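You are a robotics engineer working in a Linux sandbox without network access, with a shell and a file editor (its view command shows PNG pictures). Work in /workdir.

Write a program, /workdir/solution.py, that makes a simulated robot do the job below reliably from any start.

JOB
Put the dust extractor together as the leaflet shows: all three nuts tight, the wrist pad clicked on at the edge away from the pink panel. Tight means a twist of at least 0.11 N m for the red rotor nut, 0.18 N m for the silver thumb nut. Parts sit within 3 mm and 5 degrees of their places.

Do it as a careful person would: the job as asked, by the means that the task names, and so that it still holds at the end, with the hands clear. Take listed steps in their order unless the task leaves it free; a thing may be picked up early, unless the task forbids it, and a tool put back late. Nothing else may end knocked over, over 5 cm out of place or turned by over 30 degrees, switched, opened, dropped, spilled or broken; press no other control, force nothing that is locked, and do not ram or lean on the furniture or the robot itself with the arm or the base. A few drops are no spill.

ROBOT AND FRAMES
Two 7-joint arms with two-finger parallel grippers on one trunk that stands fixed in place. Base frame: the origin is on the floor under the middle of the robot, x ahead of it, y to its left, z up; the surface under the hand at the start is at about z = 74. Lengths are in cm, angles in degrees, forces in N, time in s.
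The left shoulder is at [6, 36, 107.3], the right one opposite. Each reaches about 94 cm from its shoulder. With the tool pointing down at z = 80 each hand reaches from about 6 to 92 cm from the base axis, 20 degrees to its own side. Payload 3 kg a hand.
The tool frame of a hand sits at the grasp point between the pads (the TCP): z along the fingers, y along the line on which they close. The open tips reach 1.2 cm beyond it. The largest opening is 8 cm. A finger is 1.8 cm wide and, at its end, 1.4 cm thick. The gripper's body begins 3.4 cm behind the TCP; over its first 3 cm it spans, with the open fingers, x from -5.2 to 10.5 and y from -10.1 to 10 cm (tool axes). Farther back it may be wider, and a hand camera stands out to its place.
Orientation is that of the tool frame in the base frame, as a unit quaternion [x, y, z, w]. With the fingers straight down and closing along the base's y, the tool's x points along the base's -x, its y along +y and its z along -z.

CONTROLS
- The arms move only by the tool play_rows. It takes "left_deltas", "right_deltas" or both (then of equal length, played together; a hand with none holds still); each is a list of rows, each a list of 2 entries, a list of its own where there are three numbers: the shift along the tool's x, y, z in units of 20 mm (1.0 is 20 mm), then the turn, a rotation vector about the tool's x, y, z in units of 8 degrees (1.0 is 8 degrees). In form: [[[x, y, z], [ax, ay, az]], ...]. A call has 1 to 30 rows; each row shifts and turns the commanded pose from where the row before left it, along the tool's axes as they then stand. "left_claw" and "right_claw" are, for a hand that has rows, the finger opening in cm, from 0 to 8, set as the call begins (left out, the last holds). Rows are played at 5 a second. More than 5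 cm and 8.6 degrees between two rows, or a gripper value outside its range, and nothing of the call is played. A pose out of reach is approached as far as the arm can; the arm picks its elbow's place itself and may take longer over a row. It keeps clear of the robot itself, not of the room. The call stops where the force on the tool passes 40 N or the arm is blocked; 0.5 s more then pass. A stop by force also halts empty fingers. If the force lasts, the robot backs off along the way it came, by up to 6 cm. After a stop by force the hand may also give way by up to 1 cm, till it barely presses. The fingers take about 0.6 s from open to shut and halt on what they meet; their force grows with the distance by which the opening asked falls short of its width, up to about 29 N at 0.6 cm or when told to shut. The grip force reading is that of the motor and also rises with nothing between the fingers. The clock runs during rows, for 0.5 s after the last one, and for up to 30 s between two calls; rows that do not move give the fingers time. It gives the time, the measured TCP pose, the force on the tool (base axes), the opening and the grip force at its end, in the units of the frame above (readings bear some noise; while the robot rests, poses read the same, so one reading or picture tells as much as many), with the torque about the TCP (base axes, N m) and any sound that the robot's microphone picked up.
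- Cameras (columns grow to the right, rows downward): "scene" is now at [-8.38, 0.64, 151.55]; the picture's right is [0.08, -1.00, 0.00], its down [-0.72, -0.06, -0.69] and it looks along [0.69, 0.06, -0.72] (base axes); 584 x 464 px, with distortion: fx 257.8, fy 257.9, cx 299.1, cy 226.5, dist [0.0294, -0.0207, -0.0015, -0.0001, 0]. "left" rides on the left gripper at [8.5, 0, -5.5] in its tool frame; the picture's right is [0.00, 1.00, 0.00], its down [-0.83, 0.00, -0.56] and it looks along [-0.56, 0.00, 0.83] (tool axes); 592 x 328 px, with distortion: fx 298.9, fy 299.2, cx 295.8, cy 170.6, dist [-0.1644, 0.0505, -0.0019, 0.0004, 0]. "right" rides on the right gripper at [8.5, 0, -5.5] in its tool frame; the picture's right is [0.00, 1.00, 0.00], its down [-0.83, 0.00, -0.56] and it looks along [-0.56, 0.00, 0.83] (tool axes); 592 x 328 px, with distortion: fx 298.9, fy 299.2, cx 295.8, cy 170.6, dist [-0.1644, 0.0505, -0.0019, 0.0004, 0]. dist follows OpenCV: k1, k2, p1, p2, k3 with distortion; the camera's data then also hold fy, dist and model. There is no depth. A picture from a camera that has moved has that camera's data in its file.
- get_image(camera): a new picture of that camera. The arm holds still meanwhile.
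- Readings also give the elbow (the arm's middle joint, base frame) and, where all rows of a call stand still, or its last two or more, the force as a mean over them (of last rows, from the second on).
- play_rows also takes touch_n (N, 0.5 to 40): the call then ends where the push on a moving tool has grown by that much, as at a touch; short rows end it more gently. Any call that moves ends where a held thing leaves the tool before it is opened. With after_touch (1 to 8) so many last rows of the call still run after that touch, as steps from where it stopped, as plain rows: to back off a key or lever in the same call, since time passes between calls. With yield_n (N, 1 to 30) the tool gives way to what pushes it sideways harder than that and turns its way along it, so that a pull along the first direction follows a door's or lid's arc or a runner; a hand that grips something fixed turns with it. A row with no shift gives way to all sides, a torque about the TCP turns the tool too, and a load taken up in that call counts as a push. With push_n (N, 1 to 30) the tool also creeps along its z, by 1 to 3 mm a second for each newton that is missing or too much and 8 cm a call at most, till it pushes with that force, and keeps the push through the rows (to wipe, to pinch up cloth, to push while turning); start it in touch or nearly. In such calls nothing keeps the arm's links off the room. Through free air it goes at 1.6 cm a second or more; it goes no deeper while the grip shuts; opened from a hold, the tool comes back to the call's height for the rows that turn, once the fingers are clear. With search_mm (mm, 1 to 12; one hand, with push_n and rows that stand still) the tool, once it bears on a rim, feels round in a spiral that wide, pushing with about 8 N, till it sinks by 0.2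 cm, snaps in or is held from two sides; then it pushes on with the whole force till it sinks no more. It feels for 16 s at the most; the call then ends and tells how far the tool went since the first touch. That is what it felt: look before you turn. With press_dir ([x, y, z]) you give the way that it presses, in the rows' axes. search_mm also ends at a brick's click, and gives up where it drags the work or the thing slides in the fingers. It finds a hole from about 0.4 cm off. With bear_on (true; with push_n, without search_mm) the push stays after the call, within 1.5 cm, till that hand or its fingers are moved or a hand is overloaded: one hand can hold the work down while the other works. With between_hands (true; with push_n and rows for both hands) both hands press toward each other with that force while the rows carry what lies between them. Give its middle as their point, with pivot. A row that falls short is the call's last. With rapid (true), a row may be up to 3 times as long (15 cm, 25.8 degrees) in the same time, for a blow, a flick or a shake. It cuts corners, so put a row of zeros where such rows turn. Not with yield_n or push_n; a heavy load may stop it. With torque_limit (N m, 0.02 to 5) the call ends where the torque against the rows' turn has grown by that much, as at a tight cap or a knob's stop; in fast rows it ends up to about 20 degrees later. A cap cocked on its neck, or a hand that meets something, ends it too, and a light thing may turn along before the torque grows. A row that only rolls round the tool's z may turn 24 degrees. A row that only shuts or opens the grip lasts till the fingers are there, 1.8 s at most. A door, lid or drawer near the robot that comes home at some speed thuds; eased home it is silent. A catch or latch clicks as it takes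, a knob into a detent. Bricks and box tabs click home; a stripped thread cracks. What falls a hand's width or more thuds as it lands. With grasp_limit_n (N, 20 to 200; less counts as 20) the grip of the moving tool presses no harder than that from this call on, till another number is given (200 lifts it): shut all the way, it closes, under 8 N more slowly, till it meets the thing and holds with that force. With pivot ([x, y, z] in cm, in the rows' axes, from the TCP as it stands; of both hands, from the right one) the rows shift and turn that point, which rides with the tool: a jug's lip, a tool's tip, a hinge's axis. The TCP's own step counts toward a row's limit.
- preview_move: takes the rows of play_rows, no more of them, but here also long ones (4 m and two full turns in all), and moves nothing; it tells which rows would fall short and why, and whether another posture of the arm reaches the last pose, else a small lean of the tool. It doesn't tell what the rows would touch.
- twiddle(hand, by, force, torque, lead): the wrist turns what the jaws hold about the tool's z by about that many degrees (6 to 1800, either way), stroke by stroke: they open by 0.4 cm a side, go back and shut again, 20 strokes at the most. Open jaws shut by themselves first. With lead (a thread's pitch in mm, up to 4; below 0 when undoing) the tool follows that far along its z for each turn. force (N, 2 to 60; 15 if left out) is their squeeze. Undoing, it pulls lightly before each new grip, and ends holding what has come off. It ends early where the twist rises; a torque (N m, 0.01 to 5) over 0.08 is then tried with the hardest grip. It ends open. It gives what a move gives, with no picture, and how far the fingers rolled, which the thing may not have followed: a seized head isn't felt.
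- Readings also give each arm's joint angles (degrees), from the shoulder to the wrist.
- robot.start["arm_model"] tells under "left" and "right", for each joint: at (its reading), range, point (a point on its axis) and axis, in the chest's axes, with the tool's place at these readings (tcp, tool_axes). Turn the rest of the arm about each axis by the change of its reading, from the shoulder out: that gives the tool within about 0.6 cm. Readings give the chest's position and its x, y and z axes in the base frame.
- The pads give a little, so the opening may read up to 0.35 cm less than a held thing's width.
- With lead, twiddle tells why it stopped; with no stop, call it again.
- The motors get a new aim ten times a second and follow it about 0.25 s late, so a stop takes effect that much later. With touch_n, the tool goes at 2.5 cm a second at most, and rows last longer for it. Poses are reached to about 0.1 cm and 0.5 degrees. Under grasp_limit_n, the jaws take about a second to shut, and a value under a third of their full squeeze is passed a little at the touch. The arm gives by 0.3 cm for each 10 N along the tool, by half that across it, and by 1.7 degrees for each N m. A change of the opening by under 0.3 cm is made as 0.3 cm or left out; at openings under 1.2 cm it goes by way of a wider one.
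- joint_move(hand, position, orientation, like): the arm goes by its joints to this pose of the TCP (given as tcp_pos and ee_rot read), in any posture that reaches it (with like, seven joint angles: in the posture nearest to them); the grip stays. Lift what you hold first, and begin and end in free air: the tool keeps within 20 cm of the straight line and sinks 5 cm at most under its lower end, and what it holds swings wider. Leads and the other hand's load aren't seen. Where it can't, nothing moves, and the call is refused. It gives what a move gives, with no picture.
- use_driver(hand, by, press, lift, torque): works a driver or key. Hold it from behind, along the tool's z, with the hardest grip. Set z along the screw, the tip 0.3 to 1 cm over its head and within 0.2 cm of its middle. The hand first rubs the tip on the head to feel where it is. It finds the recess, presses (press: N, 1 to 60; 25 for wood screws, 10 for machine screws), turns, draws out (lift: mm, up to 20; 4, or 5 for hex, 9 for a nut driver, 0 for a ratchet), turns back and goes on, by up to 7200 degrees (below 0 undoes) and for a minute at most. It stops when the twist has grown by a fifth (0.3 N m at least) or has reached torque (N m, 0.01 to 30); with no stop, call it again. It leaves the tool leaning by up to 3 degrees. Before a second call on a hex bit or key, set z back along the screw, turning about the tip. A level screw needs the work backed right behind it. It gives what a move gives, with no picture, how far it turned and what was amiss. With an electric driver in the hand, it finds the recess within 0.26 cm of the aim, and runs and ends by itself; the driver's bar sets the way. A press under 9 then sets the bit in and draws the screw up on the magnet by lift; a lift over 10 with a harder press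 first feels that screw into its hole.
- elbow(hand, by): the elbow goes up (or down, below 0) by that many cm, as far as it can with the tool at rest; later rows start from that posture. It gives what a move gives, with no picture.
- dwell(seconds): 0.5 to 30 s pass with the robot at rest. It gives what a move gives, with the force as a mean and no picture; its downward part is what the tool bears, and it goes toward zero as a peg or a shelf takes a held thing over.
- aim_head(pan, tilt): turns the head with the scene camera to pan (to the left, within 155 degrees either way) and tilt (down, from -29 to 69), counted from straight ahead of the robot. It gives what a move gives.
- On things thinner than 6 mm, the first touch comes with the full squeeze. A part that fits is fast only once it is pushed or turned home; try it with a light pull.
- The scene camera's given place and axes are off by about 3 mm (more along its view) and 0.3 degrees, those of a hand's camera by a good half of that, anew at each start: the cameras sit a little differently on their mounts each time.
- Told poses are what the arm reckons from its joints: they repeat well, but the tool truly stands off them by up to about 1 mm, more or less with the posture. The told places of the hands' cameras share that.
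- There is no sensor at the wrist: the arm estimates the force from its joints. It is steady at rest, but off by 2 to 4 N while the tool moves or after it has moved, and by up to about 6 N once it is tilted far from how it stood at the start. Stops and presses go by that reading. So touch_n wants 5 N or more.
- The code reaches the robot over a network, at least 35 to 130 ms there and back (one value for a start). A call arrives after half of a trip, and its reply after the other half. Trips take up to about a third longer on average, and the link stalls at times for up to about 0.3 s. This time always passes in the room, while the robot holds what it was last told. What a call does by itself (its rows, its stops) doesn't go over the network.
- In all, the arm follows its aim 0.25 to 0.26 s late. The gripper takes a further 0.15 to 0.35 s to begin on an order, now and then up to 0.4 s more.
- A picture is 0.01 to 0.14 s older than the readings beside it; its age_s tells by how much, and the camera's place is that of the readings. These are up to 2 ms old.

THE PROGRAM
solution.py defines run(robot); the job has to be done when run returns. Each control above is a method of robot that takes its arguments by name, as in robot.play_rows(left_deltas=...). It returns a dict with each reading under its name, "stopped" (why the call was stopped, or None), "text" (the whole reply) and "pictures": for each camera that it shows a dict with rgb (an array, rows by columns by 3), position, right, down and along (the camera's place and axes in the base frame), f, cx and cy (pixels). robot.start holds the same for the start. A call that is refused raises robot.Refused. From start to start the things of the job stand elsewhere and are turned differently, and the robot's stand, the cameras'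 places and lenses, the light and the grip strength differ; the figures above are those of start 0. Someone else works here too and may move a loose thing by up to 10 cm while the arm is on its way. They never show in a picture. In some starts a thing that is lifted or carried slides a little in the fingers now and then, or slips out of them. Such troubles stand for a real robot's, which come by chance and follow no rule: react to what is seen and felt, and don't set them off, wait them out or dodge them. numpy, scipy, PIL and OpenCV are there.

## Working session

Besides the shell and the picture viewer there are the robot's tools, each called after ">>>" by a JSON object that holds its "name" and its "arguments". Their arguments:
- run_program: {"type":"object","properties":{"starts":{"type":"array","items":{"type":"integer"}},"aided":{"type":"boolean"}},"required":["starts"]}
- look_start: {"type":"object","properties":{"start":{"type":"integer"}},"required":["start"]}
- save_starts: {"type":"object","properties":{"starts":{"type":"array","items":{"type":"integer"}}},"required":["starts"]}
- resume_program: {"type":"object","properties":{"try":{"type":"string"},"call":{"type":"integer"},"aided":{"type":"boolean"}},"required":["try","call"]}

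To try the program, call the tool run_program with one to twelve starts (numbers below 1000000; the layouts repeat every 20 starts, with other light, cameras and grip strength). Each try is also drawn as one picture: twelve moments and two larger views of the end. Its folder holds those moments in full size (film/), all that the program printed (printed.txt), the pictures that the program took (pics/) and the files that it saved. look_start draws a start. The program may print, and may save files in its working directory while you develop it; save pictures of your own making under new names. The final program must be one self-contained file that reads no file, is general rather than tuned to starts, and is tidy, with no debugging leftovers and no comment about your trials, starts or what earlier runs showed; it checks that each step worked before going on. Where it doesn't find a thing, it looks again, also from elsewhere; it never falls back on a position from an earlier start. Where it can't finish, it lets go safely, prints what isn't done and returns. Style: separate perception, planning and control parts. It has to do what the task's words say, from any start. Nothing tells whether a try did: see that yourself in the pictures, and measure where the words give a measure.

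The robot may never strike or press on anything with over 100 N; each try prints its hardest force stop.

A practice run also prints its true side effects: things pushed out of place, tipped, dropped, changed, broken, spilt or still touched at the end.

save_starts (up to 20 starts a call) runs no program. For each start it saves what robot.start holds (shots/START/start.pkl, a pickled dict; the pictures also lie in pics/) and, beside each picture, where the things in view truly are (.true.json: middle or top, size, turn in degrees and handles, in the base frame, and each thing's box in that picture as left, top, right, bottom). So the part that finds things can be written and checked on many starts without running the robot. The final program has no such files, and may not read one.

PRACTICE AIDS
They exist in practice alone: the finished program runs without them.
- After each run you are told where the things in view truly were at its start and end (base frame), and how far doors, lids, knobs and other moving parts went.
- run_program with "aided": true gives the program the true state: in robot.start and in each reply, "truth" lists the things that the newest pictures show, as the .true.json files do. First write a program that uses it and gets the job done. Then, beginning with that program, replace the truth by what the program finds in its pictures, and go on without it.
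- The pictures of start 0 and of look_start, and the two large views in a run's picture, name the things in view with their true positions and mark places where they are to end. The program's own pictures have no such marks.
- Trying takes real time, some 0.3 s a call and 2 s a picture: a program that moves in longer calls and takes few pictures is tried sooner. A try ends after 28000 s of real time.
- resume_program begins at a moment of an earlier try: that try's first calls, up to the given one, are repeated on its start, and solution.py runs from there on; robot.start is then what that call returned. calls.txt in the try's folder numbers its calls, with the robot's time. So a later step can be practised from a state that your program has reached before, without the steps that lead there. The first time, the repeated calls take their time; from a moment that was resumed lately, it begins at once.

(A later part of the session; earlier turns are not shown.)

```bash
cd /workdir && for r in 007 008 009 010 011 012 015 017 018; do for d in runs/${r}_*; do echo "=== $d $(wc -l < $d/log.txt) $(grep -c 'rot nut\|red rotor nut' $d/log.txt)"; done; done; cut -c1-260 runs/011_start12/log.txt | head -70
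```

```text
=== runs/007_start12 51 18
=== runs/008_start12 30 14
=== runs/009_start12 72 24
=== runs/010_start12 95 0
=== runs/011_start12 74 0
=== runs/012_start5 40 0
=== runs/012_start9 40 0
=== runs/015_start11 13 0
=== runs/015_start5 13 0
=== runs/017_start12 555 0
=== runs/017_start5 551 0
=== runs/018_start12 45 0
tw t 444.5 p [57.72, -2.69, 83.43] yaw 99.4 F [-0.3, -1.3, -0.5] M [0.08, 0.17, 0.02] w 3.95 0.0 ['fingers rolled: 1160.0', 'strokes: 7']
   TRUE  | ext gril [65.4, -1.7, 82.2] y7.0 t0 [81.4, 83.0] | thu nut [57.8, -2.7, 82.6] y-167.0 t0 [82.0, 83.3] | thu nut [58.7, 33.8, 75.4] y-93.0 t0 [74.8, 76.1]
tw t 508.9 p [57.72, -2.63, 83.31] yaw 98.9 F [0.2, -0.4, 0.0] M [-0.12, 0.05, -0.08] w 3.99 0.1 ['fingers rolled: 900.0', 'strokes: 6']
   TRUE  | ext gril [65.3, -1.6, 82.2] y7.0 t0 [81.4, 83.0] | thu nut [57.7, -2.6, 82.4] y24.0 t0 [81.7, 83.0] | thu nut [58.7, 33.8, 75.4] y-93.0 t0 [74.8, 76.1]
shut t 510.3 p [57.7, -2.63, 83.31] yaw 98.9 F [-0.1, -0.7, -0.2] M [-0.07, 0.1, -0.09] w 2.45 36.0 []
step t 511.5 p [57.71, -2.63, 83.31] yaw 91.0 F [0.3, -0.1, -0.1] M [-0.12, 0.12, -0.03] w 2.45 35.9 []
   TRUE  | ext gril [65.3, -1.6, 82.2] y7.0 t0 [81.4, 83.0] | thu nut [57.7, -2.6, 82.4] y16.0 t0 [81.7, 83.0] | thu nut [58.7, 33.8, 75.4] y-93.0 t0 [74.8, 76.1]
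open t 512.6 p [57.71, -2.64, 83.31] yaw 91.0 F [-0.6, 0.1, 0.0] M [-0.14, 0.08, -0.04] w 3.46 0.1 []
shut t 513.8 p [57.7, -2.63, 83.31] yaw 91.0 F [-0.1, -0.5, -0.2] M [-0.1, 0.13, -0.02] w 2.45 36.7 []
step t 515.0 p [57.69, -2.6, 83.31] yaw 83.5 F [0.1, 1.4, -0.3] M [0.02, 0.26, 0.05] w 2.45 35.4 []
   TRUE  | ext gril [65.3, -1.6, 82.2] y7.0 t0 [81.4, 83.0] | thu nut [57.7, -2.6, 82.4] y9.0 t0 [81.7, 83.0] | thu nut [58.7, 33.8, 75.4] y-93.0 t0 [74.8, 76.1]
open t 516.3 p [57.69, -2.6, 83.31] yaw 83.0 F [-0.6, -0.9, -1.3] M [0.0, 0.11, 0.07] w 3.46 0.1 []
shut t 517.5 p [57.69, -2.6, 83.31] yaw 83.0 F [-0.5, -1.3, -1.2] M [0.04, 0.15, 0.09] w 2.45 36.7 []
step t 518.9 p [57.5, -2.68, 83.29] yaw 75.0 F [-5.6, -1.0, 0.9] M [-0.12, 0.24, -0.11] w 2.45 36.1 []
   TRUE  | ext gril [65.1, -1.5, 82.2] y8.0 t0 [81.4, 83.0] | thu nut [57.5, -2.6, 82.4] y0.0 t0 [81.7, 83.0] | thu nut [58.7, 33.8, 75.4] y-93.0 t0 [74.8, 76.1]
open t 520.3 p [57.5, -2.68, 83.29] yaw 75.0 F [0.9, -1.2, 0.0] M [-0.06, 0.23, -0.08] w 3.46 0.0 []
shut t 521.6 p [57.5, -2.67, 83.29] yaw 75.0 F [0.8, -1.1, 0.1] M [-0.07, 0.24, -0.07] w 2.45 36.0 []
step t 522.8 p [57.5, -2.68, 83.29] yaw 75.0 F [1.6, -1.6, -0.1] M [-0.03, 0.43, -0.09] w 2.45 35.6 []
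   TRUE  | ext gril [65.1, -1.5, 82.2] y8.0 t0 [81.4, 83.0] | thu nut [57.5, -2.6, 82.4] y0.0 t0 [81.7, 83.0] | thu nut [58.7, 33.8, 75.4] y-93.0 t0 [74.8, 76.1]
open t 523.9 p [57.5, -2.67, 83.29] yaw 75.0 F [0.8, -1.2, 0.0] M [-0.06, 0.23, -0.09] w 3.46 0.1 []
shut t 525.1 p [57.5, -2.67, 83.29] yaw 75.0 F [0.8, -1.2, 0.3] M [-0.07, 0.22, -0.08] w 2.45 36.2 []
step t 526.4 p [57.5, -2.67, 83.29] yaw 75.0 F [1.0, -1.2, 0.1] M [-0.06, 0.22, -0.08] w 2.45 35.9 []
   TRUE  | ext gril [65.1, -1.5, 82.2] y8.0 t0 [81.4, 83.0] | thu nut [57.5, -2.6, 82.4] y0.0 t0 [81.7, 83.0] | thu nut [58.7, 33.8, 75.4] y-93.0 t0 [74.8, 76.1]
open t 527.6 p [57.5, -2.67, 83.28] yaw 75.0 F [0.7, -1.3, 0.1] M [-0.05, 0.21, -0.08] w 3.46 0.0 []
move left [57.5  -2.67 91.28] err [0.   0.   0.02] 0.11 F [0.1, -0.6, -0.3] w 3.46 t 528.6 None
move left [55 25 95] err [  2.47 -27.7   -3.71] 75.05 F [1.6, -0.6, -0.6] w 3.46 t 529.5 None
move right [ 51.  -37.9  88. ] err [-0.02  0.    0.  ] 0.32 F [-0.7, 1.3, 0.3] w 4.58 t 530.7 None
move right [ 51.  -37.9  78.3] err [0.   0.01 0.  ] 0.29 F [-0.9, 1.1, 1.3] w 4.58 t 532.4 None
move right [ 51.  -37.9  76.3] err [ 0.01 -0.04  0.03] 0.29 F [-0.7, 1.9, 0.9] w 4.58 t 534.0 None
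claw right 0 3.15 36.0 [0.8, 1.3, 0.4] [51.0, -37.94, 76.32] None
move right [ 51.  -37.9  88. ] err [-0.04 -0.09 -0.05] 0.25 F [0.2, 1.6, -1.5] w 3.15 t 538.6 None
   TRUE  | ext gril [65.1, -1.5, 82.2] y8.0 t0 [81.4, 83.0] | wri pad [51.0, -38.0, 87.6] y-3.0 t0 [86.4, 88.8]
move right [ 50.96 -37.99  90.  ] err [ 0.02  0.03 -0.02] 0.0 F [-0.3, 0.8, -1.0] w 3.15 t 539.8 None
move right [64.72  3.46 90.  ] err [ -7.44 -24.56  -0.38] 7.22 F [-0.2, -0.3, -2.1] w 3.15 t 541.7 stopped in row 7 (right hand): the force on the tool passed its limit at 60 N (the readings are from after the stop) (hand on the other arm)
move right [64.72  3.46 84.5 ] err [ -5.75 -22.01   4.35] 11.64 F [-0.8, -0.1, -0.2] w 3.15 t 543.5 stopped in row 4 (right hand): the force on the tool passed its limit at 54 N (the readings are from after the stop) (hand on the other arm)
move right [64.72  3.46 84.5 ] err [ -4.12 -19.14   3.89] 15.55 F [0.4, 0.2, 0.2] w 3.15 t 544.9 stopped in row 4 (right hand): the force on the tool passed its limit at 52 N (the readings are from after the stop) (hand on the other arm)
move right [64.72  3.46 84.5 ] err [ -2.61 -16.9    3.53] 18.9 F [0.3, -4.7, -0.7] w 3.15 t 546.2 stopped in row 4 (right hand): the force on the tool passed its limit at 59 N (the readings are from after the stop) (hand on the other arm)
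   TRUE  | ext gril [65.1, -1.5, 82.2] y8.0 t0 [81.4, 83.0] | wri pad [62.2, -13.1, 87.7] y0.0 t17 [85.7, 89.8]
move right [64.72  3.46 82.7 ] err [ -2.56 -16.53   5.16] 18.58 F [-0.2, -0.9, -0.7] w 3.15 t 547.6 stopped in row 3 (right hand): the force on the tool changed by as much as was asked (hand on the other arm)
down to 83.20 t 547.6 p [62.16, -13.07, 87.86] yaw -0.1 F [-0.2, -0.9, -0.7] M [-0.02, -0.2, 0.21] w 3.15 36.1 ['stops so far: 4, the hardest at 60 N', "stopped in row 3 (right hand): the force on the tool changed by as much as was asked (hand on the other arm
   TRUE  | ext gril [65.1, -1.5, 82.2] y8.0 t0 [81.4, 83.0] | wri pad [62.2, -13.0, 87.5] y0.0 t17 [85.5, 89.5]
search t 569.3 p [62.35, -11.73, 82.2] yaw 2.4 F [6.9, 3.3, 8.0] M [0.03, 0.17, 0.05] w 3.15 35.7 ['the right tool went since the first touch: [-0.26, -0.32, -0.09]', 'stops so far: 4, the hardest at 60 N']
   TRUE  | ext gril [65.0, -1.6, 82.2] y7.0 t0 [81.4, 83.0] | wri pad [62.4, -11.6, 81.8] y2.0 t17 [79.7, 84.0]
move right [ 62.35 -11.73  82.7 ] err [-0.26 -0.15 -0.41] 0.63 F [2.9, 1.1, 1.6] w 3.15 t 570.3 None
down to 83.20 t 570.3 p [62.09, -11.88, 82.29] yaw 2.7 F [2.9, 1.1, 1.6] M [-0.1, 0.05, 0.09] w 3.15 36.2 ['stops so far: 4, the hardest at 60 N']
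   TRUE  | ext gril [65.0, -1.6, 82.2] y7.0 t0 [81.4, 83.0] | wri pad [62.2, -11.8, 81.9] y3.0 t17 [79.8, 84.0]
push t 573.0 p [62.13, -11.75, 82.04] yaw 2.9 F [-3.6, -3.0, 11.1] M [0.28, -0.01, 0.33] w 3.15 36.1 ['stops so far: 4, the hardest at 60 N']
   TRUE  | ext gril [65.0, -1.6, 82.2] y7.0 t0 [81.4, 83.0] | wri pad [62.2, -11.7, 81.7] y3.0 t17 [79.6, 83.8]
push t 575.6 p [62.16, -11.7, 81.99] yaw 3.0 F [-5.2, -6.5, 17.8] M [0.6, 0.27, 0.46] w 3.15 35.8 ['stops so far: 4, the hardest at 60 N']
   TRUE  | ext gril [65.0, -1.5, 82.2] y7.0 t0 [81.4, 83.0] | wri pad [62.2, -11.6, 81.6] y3.0 t17 [79.5, 83.7]
push t 578.3 p [62.17, -11.66, 81.97] yaw 3.2 F [-9.0, -8.0, 25.5] M [0.6, 0.39, 0.5] w 3.15 36.3 ['stops so far: 4, the hardest at 60 N']
   TRUE  | ext gril [65.0, -1.5, 82.2] y7.0 t0 [81.4, 83.0] | wri pad [62.2, -11.6, 81.6] y3.0 t18 [79.5, 83.7]
move right [ 62.17 -11.66  82.57] err [ 0.06  0.02 -0.42] 0.43 F [-1.4, -4.0, 5.6] w 3.15 t 579.4 stopped in row 2 (right hand): the force on the tool changed by as much as was asked
 t 579.4 p [62.23, -11.64, 82.15] yaw 3.0 F [-1.4, -4.0, 5.6] M [-0.04, -0.1, 0.25] w 3.15 35.9 ['stops so far: 4, the hardest at 60 N', "stopped in row 2 (right hand): the force on the tool changed by as much as was asked
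   TRUE  | ext gril [65.1, -1.4, 82.2] y7.0 t0 [81.4, 83.0] | wri pad [62.3, -11.6, 81.8] y3.0 t17 [79.7, 83.9]
claw right 4.4 4.34 0.0 [0.3, -0.7, -0.2] [62.23, -11.73, 82.28] None
move right [ 62.23 -11.73  90.28] err [-0.16 -0.25 -1.04] 0.11 F [-2.0, -13.5, -15.2] w 4.34 t 582.7 None
   TRUE  | ext gril [65.1, -1.4, 82.2] y7.0 t0 [81.4, 83.0] | wri pad [62.1, -12.6, 75.6] y-4.0 t90 [74.0, 77.2]
move right [65.47 -2.2  88.  ] err [-3.25 -9.74  1.27] 0.41 F [-0.6, -1.8, 0.3] w 2.94 t 584.7 stopped in row 2 (left hand): the arm was blocked (hand on the other arm)
move right [65.47 -2.2  83.1 ] err [-3.12 -9.54  5.98] 0.99 F [0.4, -0.6, -0.7] w 2.94 t 585.9 stopped in row 2 (left hand): the arm was blocked (upper arm on something outside)
claw right 0 0.0 28.3 [-0.6, -1.0, -0.5] [62.38, -11.68, 89.1] stopped in row 1 (left hand): the arm was blocked (hand on the other arm)
 t 589.2 p [62.38, -11.7, 89.13] yaw 2.9 F [-1.2, -1.7, -0.3] M [0.06, -0.21, 0.23] w 0.0 27.9 ['the left upper arm leant on something, up to 38 N', 'hardest press of base, trunk or arm so far: 90 N', 'stops so far: 7, the hardest at 60 N']
move right [ 59.38 -11.7   89.13] err [-0.05  0.07 -0.01] 0.28 F [1.6, -0.6, -0.7] w 0.0 t 591.1 None
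 t 591.1 p [59.33, -11.63, 89.12] yaw 2.8 F [1.6, -0.6, -0.7] M [0.08, 0.19, 0.21] w 0.0 27.8 ['the left upper arm leant on something, up to 36 N', 'hardest press of base, trunk or arm so far: 90 N', 'stops so far: 7, the hardest at 60 N']
   TRUE  | ext gril [65.1, -1.4, 82.2] y7.0 t0 [81.4, 83.0] | wri pad [62.1, -12.6, 75.6] y-4.0 t90 [74.0, 77.2]
move right [ 56.33 -11.63  89.12] err [0.04 0.   0.  ] 0.0 F [0.5, 0.2, -0.9] w 0.0 t 592.9 None
 t 592.9 p [56.37, -11.63, 89.12] yaw 2.8 F [0.5, 0.2, -0.9] M [-0.09, -0.09, 0.34] w 0.0 28.3 ['the left upper arm leant on something, up to 33 N', 'hardest press of base, trunk or arm so far: 90 N', 'stops so far: 7, the hardest at 60 N']
   TRUE  | ext gril [65.1, -1.4, 82.2] y7.0 t0 [81.4, 83.0] | wri pad [62.1, -12.6, 75.6] y-4.0 t90 [74.0, 77.2]
move right [ 53.37 -11.63  89.12] err [-0.08 -0.01 -0.07] 0.0 F [0.9, 0.4, 0.3] w 0.0 t 594.7 None
 t 594.7 p [53.29, -11.64, 89.05] yaw 2.8 F [0.9, 0.4, 0.3] M [-0.03, 0.05, 0.29] w 0.0 27.6 ['the left upper arm leant on something, up to 33 N', 'hardest press of base, trunk or arm so far: 90 N', 'stops so far: 7, the hardest at 60 N']
```

```bash
cd /workdir && cut -c1-250 runs/008_start12/log.txt | tail -22; echo; cut -c1-250 runs/009_start12/log.txt | head -72
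```

```text
   TRUE  | ext hous [65.4, -1.6, 78.6] y8.0 t0 [74.0, 83.2] | rot nut [65.4, -1.6, 77.9] y-4.0 t0 [77.3, 78.4]
step t 263.9 p [65.34, -1.72, 78.89] yaw 48.3 F [0.6, -0.4, 0.1] M [-0.01, 0.18, 0.0] w 2.42 35.9 []
   TRUE  | ext hous [65.4, -1.6, 78.6] y8.0 t0 [74.0, 83.2] | rot nut [65.4, -1.6, 77.9] y-7.0 t0 [77.3, 78.4]
step t 265.5 p [65.34, -1.72, 78.88] yaw 45.4 F [1.4, -0.7, 0.9] M [-0.02, 0.26, 0.03] w 2.42 35.6 []
   TRUE  | ext hous [65.4, -1.6, 78.6] y8.0 t0 [74.0, 83.2] | rot nut [65.4, -1.6, 77.9] y-10.0 t0 [77.3, 78.4]
step t 267.2 p [65.34, -1.72, 78.88] yaw 42.5 F [0.3, 0.7, 0.0] M [-0.08, 0.1, 0.11] w 2.42 35.5 []
   TRUE  | ext hous [65.4, -1.6, 78.6] y8.0 t0 [74.0, 83.2] | rot nut [65.4, -1.6, 77.9] y-13.0 t0 [77.3, 78.4]
step t 268.8 p [65.34, -1.71, 78.88] yaw 39.5 F [0.4, -0.8, 0.4] M [0.08, 0.18, 0.08] w 2.42 36.3 []
   TRUE  | ext hous [65.4, -1.6, 78.6] y8.0 t0 [74.0, 83.2] | rot nut [65.4, -1.6, 77.9] y-16.0 t0 [77.3, 78.4]
step t 270.5 p [65.34, -1.71, 78.88] yaw 36.4 F [0.6, -0.2, -1.1] M [0.01, 0.15, 0.1] w 2.42 36.3 []
   TRUE  | ext hous [65.4, -1.6, 78.6] y8.0 t0 [74.0, 83.2] | rot nut [65.4, -1.6, 77.9] y-19.0 t0 [77.3, 78.4]
step t 272.1 p [65.33, -1.71, 78.88] yaw 33.5 F [0.1, -0.7, -0.9] M [0.03, 0.09, 0.13] w 2.42 35.9 []
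   TRUE  | ext hous [65.4, -1.6, 78.6] y8.0 t0 [74.0, 83.2] | rot nut [65.4, -1.6, 77.9] y-22.0 t0 [77.3, 78.4]
step t 273.8 p [65.33, -1.71, 78.88] yaw 30.6 F [1.6, 0.3, 0.0] M [-0.07, 0.27, 0.14] w 2.42 36.0 []
   TRUE  | ext hous [65.4, -1.6, 78.6] y8.0 t0 [74.0, 83.2] | rot nut [65.4, -1.6, 77.9] y-25.0 t0 [77.3, 78.4]
step t 275.4 p [65.33, -1.71, 78.88] yaw 27.7 F [0.5, -1.0, 0.1] M [0.06, 0.17, 0.2] w 2.42 35.9 []
   TRUE  | ext hous [65.4, -1.6, 78.6] y8.0 t0 [74.0, 83.2] | rot nut [65.4, -1.6, 77.9] y-28.0 t0 [77.3, 78.4]
step t 277.1 p [65.33, -1.71, 78.88] yaw 24.6 F [-0.1, -0.8, 0.9] M [0.1, 0.22, 0.12] w 2.38 36.3 []
   TRUE  | ext hous [65.4, -1.6, 78.6] y8.0 t0 [74.0, 83.2] | rot nut [65.4, -1.6, 77.9] y-30.0 t0 [77.3, 78.4]
step t 278.8 p [65.33, -1.7, 78.88] yaw 21.7 F [1.5, -1.0, 0.1] M [0.01, 0.25, 0.16] w 2.38 36.4 []
   TRUE  | ext hous [65.4, -1.6, 78.6] y8.0 t0 [74.0, 83.2] | rot nut [65.4, -1.6, 77.9] y-30.0 t0 [77.3, 78.4]
open t 280.0 p [65.34, -1.7, 78.88] yaw 21.2 F [0.8, -0.5, -0.3] M [-0.02, 0.21, 0.04] w 3.78 0.0 []

shut t 255.7 p [65.36, -1.73, 78.89] yaw 63.1 F [-1.5, -0.8, -0.3] M [0.1, 0.09, -0.07] w 2.42 35.8 []
step t 261.7 p [65.35, -1.72, 78.89] yaw 57.0 F [0.6, -0.5, -0.5] M [-0.06, 0.26, -0.05] w 2.42 36.0 []
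   TRUE  | ext hous [65.4, -1.6, 78.6] y8.0 t0 [74.0, 83.2] | rot nut [65.4, -1.6, 77.9] y2.0 t0 [77.3, 78.4]
open t 269.8 p [65.35, -1.72, 78.89] yaw 57.0 F [1.2, -0.1, -0.4] M [-0.04, 0.25, -0.03] w 3.39 0.2 []
   before -0.080+-0.000 (-0.08) held -0.047+-0.005 (-0.05) open -0.032+-0.004 (-0.03)
   TRUE  | ext hous [65.4, -1.6, 78.6] y8.0 t0 [74.0, 83.2] | rot nut [65.4, -1.6, 77.9] y2.0 t0 [77.3, 78.4]
shut t 277.9 p [65.35, -1.72, 78.89] yaw 57.0 F [1.1, -0.2, -0.5] M [-0.03, 0.24, -0.03] w 2.42 36.1 []
step t 283.9 p [65.35, -1.72, 78.89] yaw 51.3 F [2.2, 1.4, -1.1] M [-0.14, 0.32, -0.06] w 2.42 35.7 []
   TRUE  | ext hous [65.4, -1.6, 78.6] y8.0 t0 [74.0, 83.2] | rot nut [65.4, -1.6, 77.9] y-4.0 t0 [77.3, 78.4]
open t 292.1 p [65.35, -1.72, 78.88] yaw 51.3 F [1.7, 0.7, -1.3] M [-0.12, 0.32, -0.06] w 3.39 0.0 []
   before -0.035+-0.005 (-0.03) held -0.067+-0.005 (-0.06) open -0.063+-0.005 (-0.06)
   TRUE  | ext hous [65.4, -1.6, 78.6] y8.0 t0 [74.0, 83.2] | rot nut [65.4, -1.6, 77.9] y-4.0 t0 [77.3, 78.4]
shut t 300.1 p [65.35, -1.72, 78.88] yaw 51.3 F [1.5, 0.6, -1.2] M [-0.13, 0.3, -0.07] w 2.42 35.8 []
step t 306.3 p [65.34, -1.72, 78.88] yaw 45.6 F [1.3, -0.3, 0.6] M [-0.07, 0.33, -0.02] w 2.42 36.1 []
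   TRUE  | ext hous [65.4, -1.6, 78.6] y8.0 t0 [74.0, 83.2] | rot nut [65.4, -1.6, 77.9] y-10.0 t0 [77.3, 78.4]
open t 314.4 p [65.34, -1.72, 78.88] yaw 45.0 F [1.5, -0.1, -0.6] M [-0.03, 0.34, -0.06] w 3.39 0.0 []
   before -0.075+-0.005 (-0.07) held -0.032+-0.009 (-0.02) open -0.063+-0.005 (-0.06)
   TRUE  | ext hous [65.4, -1.6, 78.6] y8.0 t0 [74.0, 83.2] | rot nut [65.4, -1.6, 77.9] y-10.0 t0 [77.3, 78.4]
shut t 322.5 p [65.34, -1.72, 78.88] yaw 45.0 F [1.6, -0.3, -0.6] M [-0.03, 0.34, -0.07] w 2.38 36.0 []
step t 328.5 p [65.34, -1.72, 78.88] yaw 39.3 F [1.3, -0.3, -0.4] M [0.01, 0.28, 0.0] w 2.38 36.3 []
   TRUE  | ext hous [65.4, -1.6, 78.6] y8.0 t0 [74.0, 83.2] | rot nut [65.4, -1.6, 77.9] y-16.0 t0 [77.3, 78.4]
open t 336.5 p [65.34, -1.71, 78.88] yaw 39.3 F [1.0, -0.5, -0.3] M [0.03, 0.27, -0.05] w 3.39 0.0 []
   before -0.070+-0.000 (-0.07) held -0.022+-0.007 (-0.01) open -0.052+-0.004 (-0.06)
   TRUE  | ext hous [65.4, -1.6, 78.6] y8.0 t0 [74.0, 83.2] | rot nut [65.4, -1.6, 77.9] y-16.0 t0 [77.3, 78.4]
shut t 344.6 p [65.34, -1.72, 78.88] yaw 39.3 F [1.1, -0.4, -0.4] M [0.02, 0.27, -0.06] w 2.38 36.2 []
step t 350.6 p [65.33, -1.71, 78.88] yaw 33.6 F [0.7, -0.8, -0.4] M [0.07, 0.14, 0.03] w 2.38 35.7 []
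   TRUE  | ext hous [65.4, -1.6, 78.6] y8.0 t0 [74.0, 83.2] | rot nut [65.4, -1.6, 77.9] y-22.0 t0 [77.3, 78.4]
open t 358.5 p [65.33, -1.71, 78.88] yaw 33.0 F [1.2, -0.3, -0.6] M [0.03, 0.18, -0.08] w 3.39 0.1 []
   before -0.062+-0.004 (-0.07) held 0.005+-0.010 (0.02) open -0.082+-0.004 (-0.08)
   TRUE  | ext hous [65.4, -1.6, 78.6] y8.0 t0 [74.0, 83.2] | rot nut [65.4, -1.6, 77.9] y-22.0 t0 [77.3, 78.4]
shut t 366.8 p [65.33, -1.71, 78.87] yaw 33.1 F [1.2, -0.2, -0.6] M [0.02, 0.18, -0.08] w 2.38 36.4 []
step t 372.8 p [65.33, -1.71, 78.87] yaw 27.5 F [1.2, -0.8, 0.5] M [0.11, 0.26, 0.19] w 2.38 35.9 []
   TRUE  | ext hous [65.4, -1.6, 78.6] y8.0 t0 [74.0, 83.2] | rot nut [65.4, -1.6, 77.9] y-27.0 t0 [77.3, 78.4]
open t 380.8 p [65.32, -1.71, 78.88] yaw 27.4 F [0.9, 0.4, -0.1] M [-0.01, 0.22, 0.01] w 3.39 0.1 []
   before -0.080+-0.000 (-0.08) held 0.172+-0.016 (0.19) open 0.013+-0.005 (0.02)
   TRUE  | ext hous [65.4, -1.6, 78.6] y8.0 t0 [74.0, 83.2] | rot nut [65.4, -1.6, 77.9] y-27.0 t0 [77.3, 78.4]
shut t 389.1 p [65.32, -1.71, 78.87] yaw 27.4 F [1.1, 0.2, -0.2] M [0.01, 0.21, 0.01] w 2.38 36.1 []
step t 395.3 p [65.32, -1.7, 78.87] yaw 21.6 F [0.9, -0.2, -0.4] M [0.05, 0.39, 0.06] w 2.38 36.1 []
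   TRUE  | ext hous [65.4, -1.6, 78.6] y8.0 t0 [74.0, 83.2] | rot nut [65.4, -1.6, 77.9] y-30.0 t0 [77.3, 78.4]
open t 403.2 p [65.32, -1.7, 78.87] yaw 21.4 F [1.6, -0.3, -0.7] M [0.03, 0.36, -0.01] w 3.36 0.1 []
   before 0.005+-0.005 (0.01) held -0.030+-0.006 (-0.03) open -0.015+-0.005 (-0.01)
   TRUE  | ext hous [65.4, -1.6, 78.6] y8.0 t0 [74.0, 83.2] | rot nut [65.4, -1.6, 77.9] y-30.0 t0 [77.3, 78.4]
shut t 411.3 p [65.32, -1.7, 78.87] yaw 21.3 F [1.4, -0.3, -0.6] M [0.03, 0.35, -0.02] w 2.38 35.7 []
step t 417.4 p [65.33, -1.69, 78.87] yaw 15.6 F [0.6, -0.8, 0.5] M [0.12, 0.21, 0.1] w 2.34 36.2 []
   TRUE  | ext hous [65.4, -1.6, 78.6] y8.0 t0 [74.0, 83.2] | rot nut [65.4, -1.6, 77.9] y-31.0 t0 [77.3, 78.4]
open t 425.5 p [65.33, -1.7, 78.87] yaw 15.3 F [0.3, -0.4, 0.4] M [0.06, 0.2, -0.07] w 3.36 0.0 []
   before -0.022+-0.004 (-0.02) held -0.107+-0.011 (-0.13) open -0.068+-0.004 (-0.07)
   TRUE  | ext hous [65.4, -1.6, 78.6] y8.0 t0 [74.0, 83.2] | rot nut [65.4, -1.6, 77.9] y-31.0 t0 [77.3, 78.4]
shut t 433.7 p [65.33, -1.7, 78.87] yaw 15.2 F [0.0, 0.2, 0.2] M [-0.03, 0.15, -0.09] w 2.34 36.2 []
step t 439.8 p [65.35, -1.68, 78.87] yaw 0.7 F [0.8, 0.1, -0.7] M [0.07, 0.23, 0.26] w 2.38 36.2 []
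   TRUE  | ext hous [65.4, -1.6, 78.6] y8.0 t0 [74.0, 83.2] | rot nut [65.4, -1.6, 77.9] y-35.0 t0 [77.3, 78.4]
open t 447.9 p [65.37, -1.64, 78.87] yaw 0.5 F [0.6, -0.2, -0.4] M [-0.02, 0.22, -0.06] w 3.39 0.1 []
   before -0.080+-0.000 (-0.08) held 0.122+-0.033 (0.15) open -0.065+-0.005 (-0.07)
   TRUE  | ext hous [65.4, -1.6, 78.6] y8.0 t0 [74.0, 83.2] | rot nut [65.4, -1.6, 77.9] y-35.0 t0 [77.3, 78.4]
shut t 456.0 p [65.36, -1.65, 78.87] yaw 0.5 F [0.7, -0.1, -0.7] M [-0.04, 0.23, -0.06] w 2.38 36.3 []
step t 462.0 p [65.39, -1.65, 78.87] yaw -14.5 F [1.1, 0.0, -0.5] M [-0.16, 0.19, -0.05] w 2.38 35.2 []
   TRUE  | ext hous [65.4, -1.6, 78.6] y8.0 t0 [74.0, 83.2] | rot nut [65.4, -1.6, 77.9] y-35.0 t0 [77.3, 78.4]
open t 470.1 p [65.39, -1.65, 78.87] yaw -14.5 F [0.8, 0.1, -0.4] M [-0.11, 0.19, -0.16] w 3.36 0.0 []
   before -0.062+-0.004 (-0.06) held -0.110+-0.010 (-0.09) open -0.157+-0.005 (-0.15)
   TRUE  | ext hous [65.4, -1.6, 78.6] y8.0 t0 [74.0, 83.2] | rot nut [65.4, -1.6, 77.9] y-35.0 t0 [77.3, 78.4]
shut t 478.2 p [65.39, -1.65, 78.87] yaw -14.5 F [0.8, 0.1, -0.6] M [-0.12, 0.2, -0.16] w 2.34 36.2 []
step t 484.2 p [65.39, -1.66, 78.87] yaw -29.3 F [0.0, -1.1, -0.5] M [0.04, 0.2, 0.31] w 2.38 36.1 []
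   TRUE  | ext hous [65.4, -1.6, 78.6] y8.0 t0 [74.0, 83.2] | rot nut [65.4, -1.6, 77.9] y-35.0 t0 [77.3, 78.4]
open t 492.3 p [65.39, -1.66, 78.87] yaw -29.9 F [1.0, -0.4, -0.4] M [-0.05, 0.29, -0.04] w 3.39 0.0 []
   before -0.163+-0.004 (-0.16) held 0.238+-0.038 (0.24) open -0.037+-0.007 (-0.04)
   TRUE  | ext hous [65.4, -1.6, 78.6] y8.0 t0 [74.0, 83.2] | rot nut [65.4, -1.6, 77.9] y-35.0 t0 [77.3, 78.4]
shut t 500.5 p [65.39, -1.66, 78.87] yaw -29.9 F [1.2, -0.5, -0.4] M [-0.04, 0.31, -0.04] w 2.38 36.1 []
step t 506.5 p [65.4, -1.66, 78.88] yaw -44.7 F [1.0, -0.6, 0.3] M [-0.04, 0.25, 0.06] w 2.34 35.8 []
   TRUE  | ext hous [65.4, -1.6, 78.6] y8.0 t0 [74.0, 83.2] | rot nut [65.4, -1.6, 77.9] y-35.0 t0 [77.3, 78.4]
open t 514.6 p [65.39, -1.67, 78.88] yaw -44.7 F [1.2, -0.9, 0.1] M [-0.07, 0.29, -0.01] w 3.36 0.2 []
   before -0.028+-0.004 (-0.03) held 0.013+-0.011 (0.03) open -0.015+-0.005 (-0.02)
   TRUE  | ext hous [65.4, -1.6, 78.6] y8.0 t0 [74.0, 83.2] | rot nut [65.4, -1.6, 77.9] y-35.0 t0 [77.3, 78.4]
```

```bash
cd /workdir && cut -c1-250 runs/006_start12/log.txt | tail -32; echo; cut -c1-250 runs/007_start12/log.txt | head -52; head -3 runs/009_start12/calls.txt;
```

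```text
left_wrist_force: [0.4, 0.0, 0.0]
left_mean force: [0.33, 0.06, -0.08]
left_moment: [-0.08, 0.15, -0.03]
left_gripper_width: 3.78
left_grip_force: 0.0
left_joint angles: [19.7, 50.1, 15.4, 86.9, -17.0, 45.5, 14.6]
left_elbow: [32.9, 24.09, 121.49]
right_tcp_pos: [44.99, -35.02, 104.97]
right_ee_rot: [0.0, 1.0, 0.0, 0.001]
right_wrist_force: [0.1, 1.5, 0.5]
right_mean force: [0.24, 1.38, 0.19]
right_moment: [-0.17, -0.03, 0.12]
right_gripper_width: 8.01
right_grip_force: 0.1
right_joint angles: [6.9, -26.5, -5.2, 148.8, -2.7, 57.5, 3.7]
right_elbow: [-0.58, -37.61, 139.21]
chest position: [0.02, 0.0, 107.32]
chest axes: [[1.0, 0.0, 0.0], [0.0, 1.0, 0.0], [0.0, 0.0, 1.0]]
head pan, tilt: [-1.4, 47.4]
fingers rolled: 90.0
strokes: 2 ['stopped', 'text', 'clock', 'left_tcp_pos', 'left_ee_rot', 'left_wrist_force', 'left_mean force', 'left_moment', 'left_gripper_width', 'left_grip_force', 'left_joint angles', 'left_elbow', 'right_tcp_pos', 'right_ee_rot', 'right_wrist_for
   TRUE  | ext hous [65.5, -1.7, 78.6] y8.0 t0 [74.0, 83.2] | rot nut [65.5, -1.7, 78.5] y-127.0 t0 [77.9, 79.0]
move left [65.54 -1.76 79.29] err [-0.04  0.01 -0.01] 0.28 F [1.4, 0.3, -0.2] w 3.78 t 63.8 None
tw t 71.9 p [65.46, -1.69, 79.23] yaw -29.8 F [0.3, -0.3, 0.4] M [-0.02, 0.16, 0.06] w 3.81 0.0 ['fingers rolled: 90.0', 'strokes: 2']
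   TRUE  | ext hous [65.5, -1.7, 78.6] y8.0 t0 [74.0, 83.2] | rot nut [65.5, -1.7, 78.4] y143.0 t0 [77.9, 79.0]
move left [65.46 -1.69 79.23] err [0.03 0.05 0.01] 0.26 F [-0.4, 0.5, -0.5] w 3.81 t 75.0 None
tw t 83.1 p [65.52, -1.75, 79.22] yaw -30.3 F [0.6, 0.6, 0.5] M [-0.17, 0.2, 0.05] w 3.81 0.0 ['fingers rolled: 90.0', 'strokes: 2']
   TRUE  | ext hous [65.5, -1.7, 78.6] y8.0 t0 [74.0, 83.2] | rot nut [65.5, -1.7, 78.4] y53.0 t0 [77.9, 79.0]
move left [65.52 -1.75 79.22] err [-0.02  0.01  0.04] 0.41 F [0.9, 0.3, 0.6] w 3.81 t 86.2 None
tw t 94.0 p [65.51, -1.75, 79.2] yaw -30.0 F [1.1, 0.1, 0.2] M [-0.1, 0.19, 0.02] w 3.81 0.0 ['fingers rolled: 90.0', 'strokes: 2']
   TRUE  | ext hous [65.5, -1.7, 78.6] y8.0 t0 [74.0, 83.2] | rot nut [65.5, -1.7, 78.4] y-38.0 t0 [77.8, 78.9]
move left [65.51 -1.75 79.2 ] err [-0.07 -0.02  0.  ] 0.36 F [1.3, 0.7, 0.1] w 3.81 t 97.0 None

tw 12.8 t 105.3 p [65.44, -1.69, 79.14] yaw -49.9 F [0.9, -0.2, 0.5] M [-0.04, 0.12, 0.0] w 3.81 0.0 ['fingers rolled: 110.0', 'strokes: 2']
   TRUE  | ext hous [65.5, -1.7, 78.6] y8.0 t0 [74.0, 83.2] | rot nut [65.5, -1.7, 78.3] y-148.0 t0 [77.8, 78.9]
 t 107.0 p [65.5, -1.72, 79.21] yaw 63.3 F [0.6, 0.3, 0.6] M [-0.16, 0.07, 0.01] w 3.81 0.2 []
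tw 13.1 t 115.1 p [65.43, -1.66, 79.17] yaw -47.1 F [1.6, -0.2, -0.4] M [-0.04, 0.19, -0.01] w 3.85 0.0 ['fingers rolled: 110.0', 'strokes: 2']
   TRUE  | ext hous [65.5, -1.7, 78.6] y8.0 t0 [74.0, 83.2] | rot nut [65.5, -1.7, 78.3] y102.0 t0 [77.8, 78.9]
 t 116.9 p [65.45, -1.66, 79.16] yaw 63.2 F [-0.2, -0.6, 0.8] M [-0.1, 0.05, -0.04] w 3.85 0.1 []
tw 15.3 t 125.7 p [65.44, -1.68, 79.13] yaw -46.6 F [0.4, -0.5, -0.5] M [0.07, 0.12, -0.08] w 3.78 0.1 ['fingers rolled: 110.0', 'strokes: 2']
   TRUE  | ext hous [65.5, -1.6, 78.6] y8.0 t0 [74.0, 83.2] | rot nut [65.5, -1.6, 78.3] y-4.0 t0 [77.7, 78.8]
 t 127.4 p [65.52, -1.69, 79.15] yaw 62.9 F [0.6, 0.0, -0.3] M [0.0, 0.13, 0.1] w 3.78 0.1 []
tw 14.0 t 135.2 p [65.43, -1.69, 79.1] yaw -47.4 F [0.4, -0.6, -0.5] M [0.06, 0.04, 0.03] w 3.81 0.1 ['fingers rolled: 110.0', 'strokes: 2']
   TRUE  | ext hous [65.5, -1.7, 78.6] y8.0 t0 [74.0, 83.2] | rot nut [65.5, -1.7, 78.3] y-115.0 t0 [77.7, 78.8]
 t 137.0 p [65.43, -1.71, 79.12] yaw 63.6 F [-0.2, -0.4, 0.3] M [-0.04, 0.04, -0.1] w 3.81 0.1 []
tw 13.1 t 144.8 p [65.47, -1.72, 79.08] yaw -46.8 F [1.0, 0.0, -0.2] M [-0.14, 0.2, -0.09] w 3.81 0.2 ['fingers rolled: 110.0', 'strokes: 2']
   TRUE  | ext hous [65.5, -1.7, 78.6] y8.0 t0 [74.0, 83.2] | rot nut [65.5, -1.7, 78.2] y136.0 t0 [77.7, 78.8]
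 t 146.4 p [65.53, -1.78, 79.12] yaw 63.5 F [1.0, 0.4, -0.6] M [-0.15, 0.29, -0.06] w 3.81 0.0 []
tw 17.9 t 154.6 p [65.43, -1.66, 79.07] yaw -47.3 F [1.4, 0.2, -0.3] M [-0.03, 0.23, 0.05] w 3.78 0.0 ['fingers rolled: 110.0', 'strokes: 2']
   TRUE  | ext hous [65.5, -1.7, 78.6] y8.0 t0 [74.0, 83.2] | rot nut [65.5, -1.7, 78.2] y27.0 t0 [77.6, 78.7]
 t 156.2 p [65.43, -1.66, 79.1] yaw 63.4 F [0.8, -0.6, -0.6] M [-0.08, 0.18, 0.12] w 3.78 0.1 []
tw 13.3 t 164.4 p [65.42, -1.68, 79.05] yaw -46.9 F [0.6, -0.7, -0.4] M [0.03, 0.22, 0.01] w 3.81 0.1 ['fingers rolled: 110.0', 'strokes: 2']
   TRUE  | ext hous [65.5, -1.6, 78.6] y8.0 t0 [74.0, 83.2] | rot nut [65.5, -1.6, 78.2] y-83.0 t0 [77.6, 78.7]
 t 166.0 p [65.44, -1.69, 79.12] yaw 63.5 F [1.5, 0.1, 0.3] M [-0.16, 0.38, -0.06] w 3.81 0.0 []
tw 13.3 t 174.2 p [65.47, -1.72, 79.06] yaw -47.0 F [0.5, -0.2, -0.2] M [-0.15, 0.23, 0.02] w 3.81 0.1 ['fingers rolled: 110.0', 'strokes: 2']
   TRUE  | ext hous [65.4, -1.6, 78.6] y8.0 t0 [74.0, 83.2] | rot nut [65.4, -1.6, 78.1] y167.0 t0 [77.6, 78.7]
 t 175.9 p [65.45, -1.74, 79.06] yaw 63.8 F [1.3, 0.3, -0.1] M [-0.14, 0.25, -0.07] w 3.81 0.0 []
tw 15.2 t 184.0 p [65.36, -1.61, 79.08] yaw -47.0 F [0.8, 0.0, -0.2] M [-0.09, 0.17, -0.06] w 3.78 0.1 ['fingers rolled: 110.0', 'strokes: 2']
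   TRUE  | ext hous [65.4, -1.6, 78.6] y8.0 t0 [74.0, 83.2] | rot nut [65.4, -1.6, 78.1] y57.0 t0 [77.6, 78.7]
 t 185.7 p [65.37, -1.59, 79.01] yaw 64.0 F [-0.1, 0.1, -0.4] M [-0.12, -0.02, -0.02] w 3.78 0.0 []
tw 14.6 t 193.8 p [65.36, -1.63, 79.06] yaw -46.9 F [2.1, -0.2, -0.8] M [-0.01, 0.27, 0.05] w 3.81 0.1 ['fingers rolled: 110.0', 'strokes: 2']
   TRUE  | ext hous [65.4, -1.6, 78.6] y8.0 t0 [74.0, 83.2] | rot nut [65.4, -1.6, 78.1] y-53.0 t0 [77.5, 78.6]
 t 195.4 p [65.39, -1.64, 79.04] yaw 63.8 F [1.0, -0.9, -0.4] M [-0.02, 0.26, 0.06] w 3.81 0.1 []
tw 19.6 t 204.0 p [65.38, -1.65, 79.01] yaw -47.2 F [0.3, -0.4, -0.3] M [0.0, 0.21, -0.1] w 3.81 0.1 ['fingers rolled: 110.0', 'strokes: 2']
   TRUE  | ext hous [65.4, -1.6, 78.6] y8.0 t0 [74.0, 83.2] | rot nut [65.4, -1.6, 78.0] y-162.0 t0 [77.5, 78.6]
 t 205.6 p [65.4, -1.6, 79.03] yaw 63.6 F [0.7, -0.2, -0.9] M [-0.06, 0.27, -0.03] w 3.81 0.1 []
tw 17.4 t 213.7 p [65.41, -1.69, 78.99] yaw -46.8 F [0.8, 0.6, -0.5] M [-0.18, 0.22, -0.06] w 3.78 0.1 ['fingers rolled: 110.0', 'strokes: 2']
   TRUE  | ext hous [65.4, -1.6, 78.6] y8.0 t0 [74.0, 83.2] | rot nut [65.4, -1.6, 78.0] y88.0 t0 [77.5, 78.6]
 t 215.4 p [65.42, -1.62, 78.99] yaw 63.4 F [1.3, 0.0, -1.5] M [-0.1, 0.15, 0.01] w 3.78 0.1 []
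tw 17.5 t 223.5 p [65.36, -1.63, 78.97] yaw -47.1 F [0.3, 0.1, -0.2] M [-0.15, 0.12, 0.0] w 3.81 0.0 ['fingers rolled: 110.0', 'strokes: 2']
   TRUE  | ext hous [65.4, -1.6, 78.6] y8.0 t0 [74.0, 83.2] | rot nut [65.4, -1.6, 78.0] y-22.0 t0 [77.4, 78.5]
 t 225.2 p [65.42, -1.66, 78.93] yaw 63.6 F [1.4, -0.8, 0.1] M [0.03, 0.33, -0.03] w 3.81 0.1 []
tw 19.6 t 233.3 p [65.34, -1.6, 78.89] yaw -46.7 F [0.3, -1.0, -0.4] M [0.01, 0.01, 0.0] w 3.81 0.1 ['fingers rolled: 110.0', 'strokes: 2']
   TRUE  | ext hous [65.4, -1.6, 78.6] y8.0 t0 [74.0, 83.2] | rot nut [65.4, -1.6, 78.0] y-132.0 t0 [77.4, 78.5]
 t 234.9 p [65.34, -1.58, 78.94] yaw 63.5 F [0.5, -1.8, 0.1] M [0.02, 0.03, 0.03] w 3.81 0.2 []
tw 23.1 t 243.1 p [65.39, -1.67, 78.94] yaw -47.4 F [1.0, 0.5, -0.7] M [-0.14, 0.29, -0.02] w 3.78 0.1 ['fingers rolled: 110.0', 'strokes: 2']
   TRUE  | ext hous [65.4, -1.6, 78.6] y8.0 t0 [74.0, 83.2] | rot nut [65.4, -1.6, 77.9] y118.0 t0 [77.4, 78.5]
 t 244.7 p [65.43, -1.62, 78.91] yaw 63.8 F [0.2, -0.9, -0.9] M [-0.04, 0.12, -0.05] w 3.78 0.1 []
tw 20.7 t 252.8 p [65.37, -1.68, 78.88] yaw -47.0 F [0.6, -0.6, 0.4] M [0.03, 0.07, -0.04] w 3.81 0.1 ['fingers rolled: 110.0', 'strokes: 2']
   TRUE  | ext hous [65.4, -1.6, 78.6] y8.0 t0 [74.0, 83.2] | rot nut [65.4, -1.6, 77.9] y8.0 t0 [77.3, 78.4]
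 t 254.5 p [65.42, -1.64, 78.91] yaw 63.9 F [1.2, -0.5, 0.9] M [-0.01, 0.22, -0.07] w 3.81 0.0 []
tw 30.4 t 268.9 p [65.34, -1.67, 78.91] yaw 47.9 F [-0.2, -0.4, -0.2] M [-0.04, 0.01, 0.01] w 3.78 0.1 ['fingers rolled: 31.0', 'strokes: 2', 'stopped: the twist at the wrist rose to the torque asked for']
   TRUE  | ext hous [65.4, -1.6, 78.6] y8.0 t0 [74.0, 83.2] | rot nut [65.4, -1.6, 77.9] y-28.0 t0 [77.3, 78.4]
   TRUE  | ext hous [65.4, -1.6, 78.6] y8.0 t0 [74.0, 83.2] | rot nut [65.4, -1.6, 77.9] y-28.0 t0 [77.3, 78.4]
1 2.0 s play_rows
2 3.4 s play_rows
3 5.1 s play_rows
```

```bash
cd /workdir && awk '/track_held silver/{c++} c==1{print} /seated True/{if(c==1)exit}' runs/045_start413/log.txt | cut -c1-170 | awk 'NR<=14 || NR>58'
```

```text
 591.9    track_held silver nut (55.00 -9.35 84.82 y-36.3 t1.0) 0.67 d[ 0.02  0.01 -0.03] T[55.0 -9.3 84.8 y-126 t0] 
 591.9    track_level grille (56.69 -2.04 81.42 y-102.9 t0.0) 0.78 moved 0.02 T[56.6 -2.0 81.4 y-103 t0] 
 593.1       c333 l 2  p [55.0, -9.45, 85.36] h-43.0 F [-0.2, -0.5, 2.3] Mz 0.18 w 2.46 30.7 j7 5.6 ey 20.91 
 595.7       c334 l 12 {'touch_n': 6.0} p [55.07, -9.42, 83.75] h-43.0 F [0.7, -0.4, 1.6] Mz 0.14 w 2.46 31.0 j7 5.9 ey 20.5 ['stopped in row 10 (left hand): the force on
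 595.7   inserted at (55.04 -9.39 82.33 y-36.7 t0.2)
 596.9       c335 l 1 {'claw': 3.37} p [55.07, -9.42, 83.75] h-43.0 F [-0.1, -0.7, 1.6] Mz 0.12 w 3.36 0.0 j7 5.9 ey 20.5 
 598.7       c336 l 6  p [55.02, -9.4, 83.76] h51.4 F [-0.1, 0.6, 1.4] Mz 0.12 w 3.36 0.0 j7 90.6 ey 17.1 
 599.7       c337 l 1 {'claw': 2.3200000000000003} p [55.02, -9.39, 83.77] h51.3 F [0.2, 0.2, 1.3] Mz 0.06 w 2.48 17.8 j7 90.5 ey 17.1 
 602.5       c338 l 11  p [54.99, -9.39, 83.7] h-172.9 F [-0.7, 1.0, 1.8] Mz 0.1 w 2.48 17.5 j7 -110.6 ey 25.49 
 604.0       c339 l 1 {'claw': 3.37} p [54.99, -9.39, 83.7] h-172.8 F [-0.1, 0.3, 1.8] Mz 0.16 w 3.38 0.1 j7 -110.6 ey 25.5 
 606.8       c340 l 11  p [55.09, -9.32, 83.72] h51.7 F [-0.7, 0.7, 1.2] Mz 0.15 w 3.38 0.1 j7 90.8 ey 17.17 
 608.2       c341 l 1 {'claw': 2.3200000000000003} p [54.99, -9.39, 83.76] h50.9 F [1.2, -0.2, 1.5] Mz 0.21 w 2.53 17.6 j7 90.4 ey 17.21 
 611.0       c342 l 11  p [54.97, -9.41, 83.66] h-173.0 F [-1.8, -0.1, 1.9] Mz 0.19 w 2.53 17.9 j7 -110.8 ey 25.62 
 612.5       c343 l 1 {'claw': 3.37} p [55.07, -9.41, 83.69] h-173.0 F [-0.5, -0.4, 1.4] Mz 0.16 w 3.34 0.0 j7 -111.0 ey 25.62 
 682.6       c377 l 1 {'claw': 0} p [55.04, -9.37, 83.21] h51.1 F [-1.8, 0.9, 1.7] Mz 0.25 w 2.5 30.9 j7 90.7 ey 17.11 
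 683.8       c378 l 3  p [55.06, -9.37, 83.21] h45.5 F [-1.1, 0.1, 3.3] Mz 0.23 w 2.5 31.5 j7 85.7 ey 17.31 
 685.0       c379 l 3  p [55.06, -9.39, 83.21] h39.2 F [1.9, -1.7, 2.3] Mz 0.29 w 2.5 30.7 j7 80.1 ey 17.49 
 686.1       c380 l 3  p [55.1, -9.38, 83.2] h33.0 F [-0.5, 0.2, 2.4] Mz 0.02 w 2.48 31.0 j7 74.6 ey 17.71 
 687.3       c381 l 3  p [55.06, -9.42, 83.21] h27.5 F [-1.3, -1.4, 2.5] Mz 0.23 w 2.46 31.0 j7 69.8 ey 17.91 
 688.5       c382 l 3  p [55.11, -9.42, 83.21] h21.7 F [-1.7, 1.2, 2.5] Mz 0.52 w 2.46 30.4 j7 64.6 ey 18.19 
 689.7       c383 l 3  p [55.06, -9.4, 83.21] h15.7 F [0.0, -4.1, 2.3] Mz 0.21 w 2.48 30.7 j7 59.2 ey 18.41 
 691.3       c384 l 1 {'claw': 3.37} p [55.06, -9.4, 83.21] h15.9 F [0.1, -1.1, 2.1] Mz -0.02 w 3.38 0.1 j7 59.3 ey 18.41 
 691.3   twist 0.540
 692.5       c385 l 1 {'claw': 4.0} p [55.06, -9.4, 83.21] h15.9 F [0.1, -1.1, 2.1] Mz -0.01 w 3.98 0.1 j7 59.3 ey 18.41 
 694.1       c386 l 5  p [55.02, -9.37, 90.03] h15.3 F [0.0, -0.2, 1.2] Mz 0.04 w 3.98 0.1 j7 58.7 ey 20.1 
 696.3       c387 l 8 {'claw': 6.0} p [55.84, -5.71, 92.06] h-39.9 F [-0.8, -2.2, 0.6] Mz 0.14 w 5.97 0.0 j7 4.1 ey 23.6 
 696.3    shot 57 look_down
 696.3    track_level grille (56.56 -2.18 81.45 y-103.6 t0.0) 0.70 moved 0.19 T[56.5 -2.1 81.4 y-104 t0] 
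 696.3    judge silver nut sup 0.59 col 1.00 [ 0.09  0.06 -0.  ] tilt 0.1
 696.3   seated True T[54.8 -9.5 81.7 y-145 t0] T[56.6 -2.1 74.0 y-104 t0]
```

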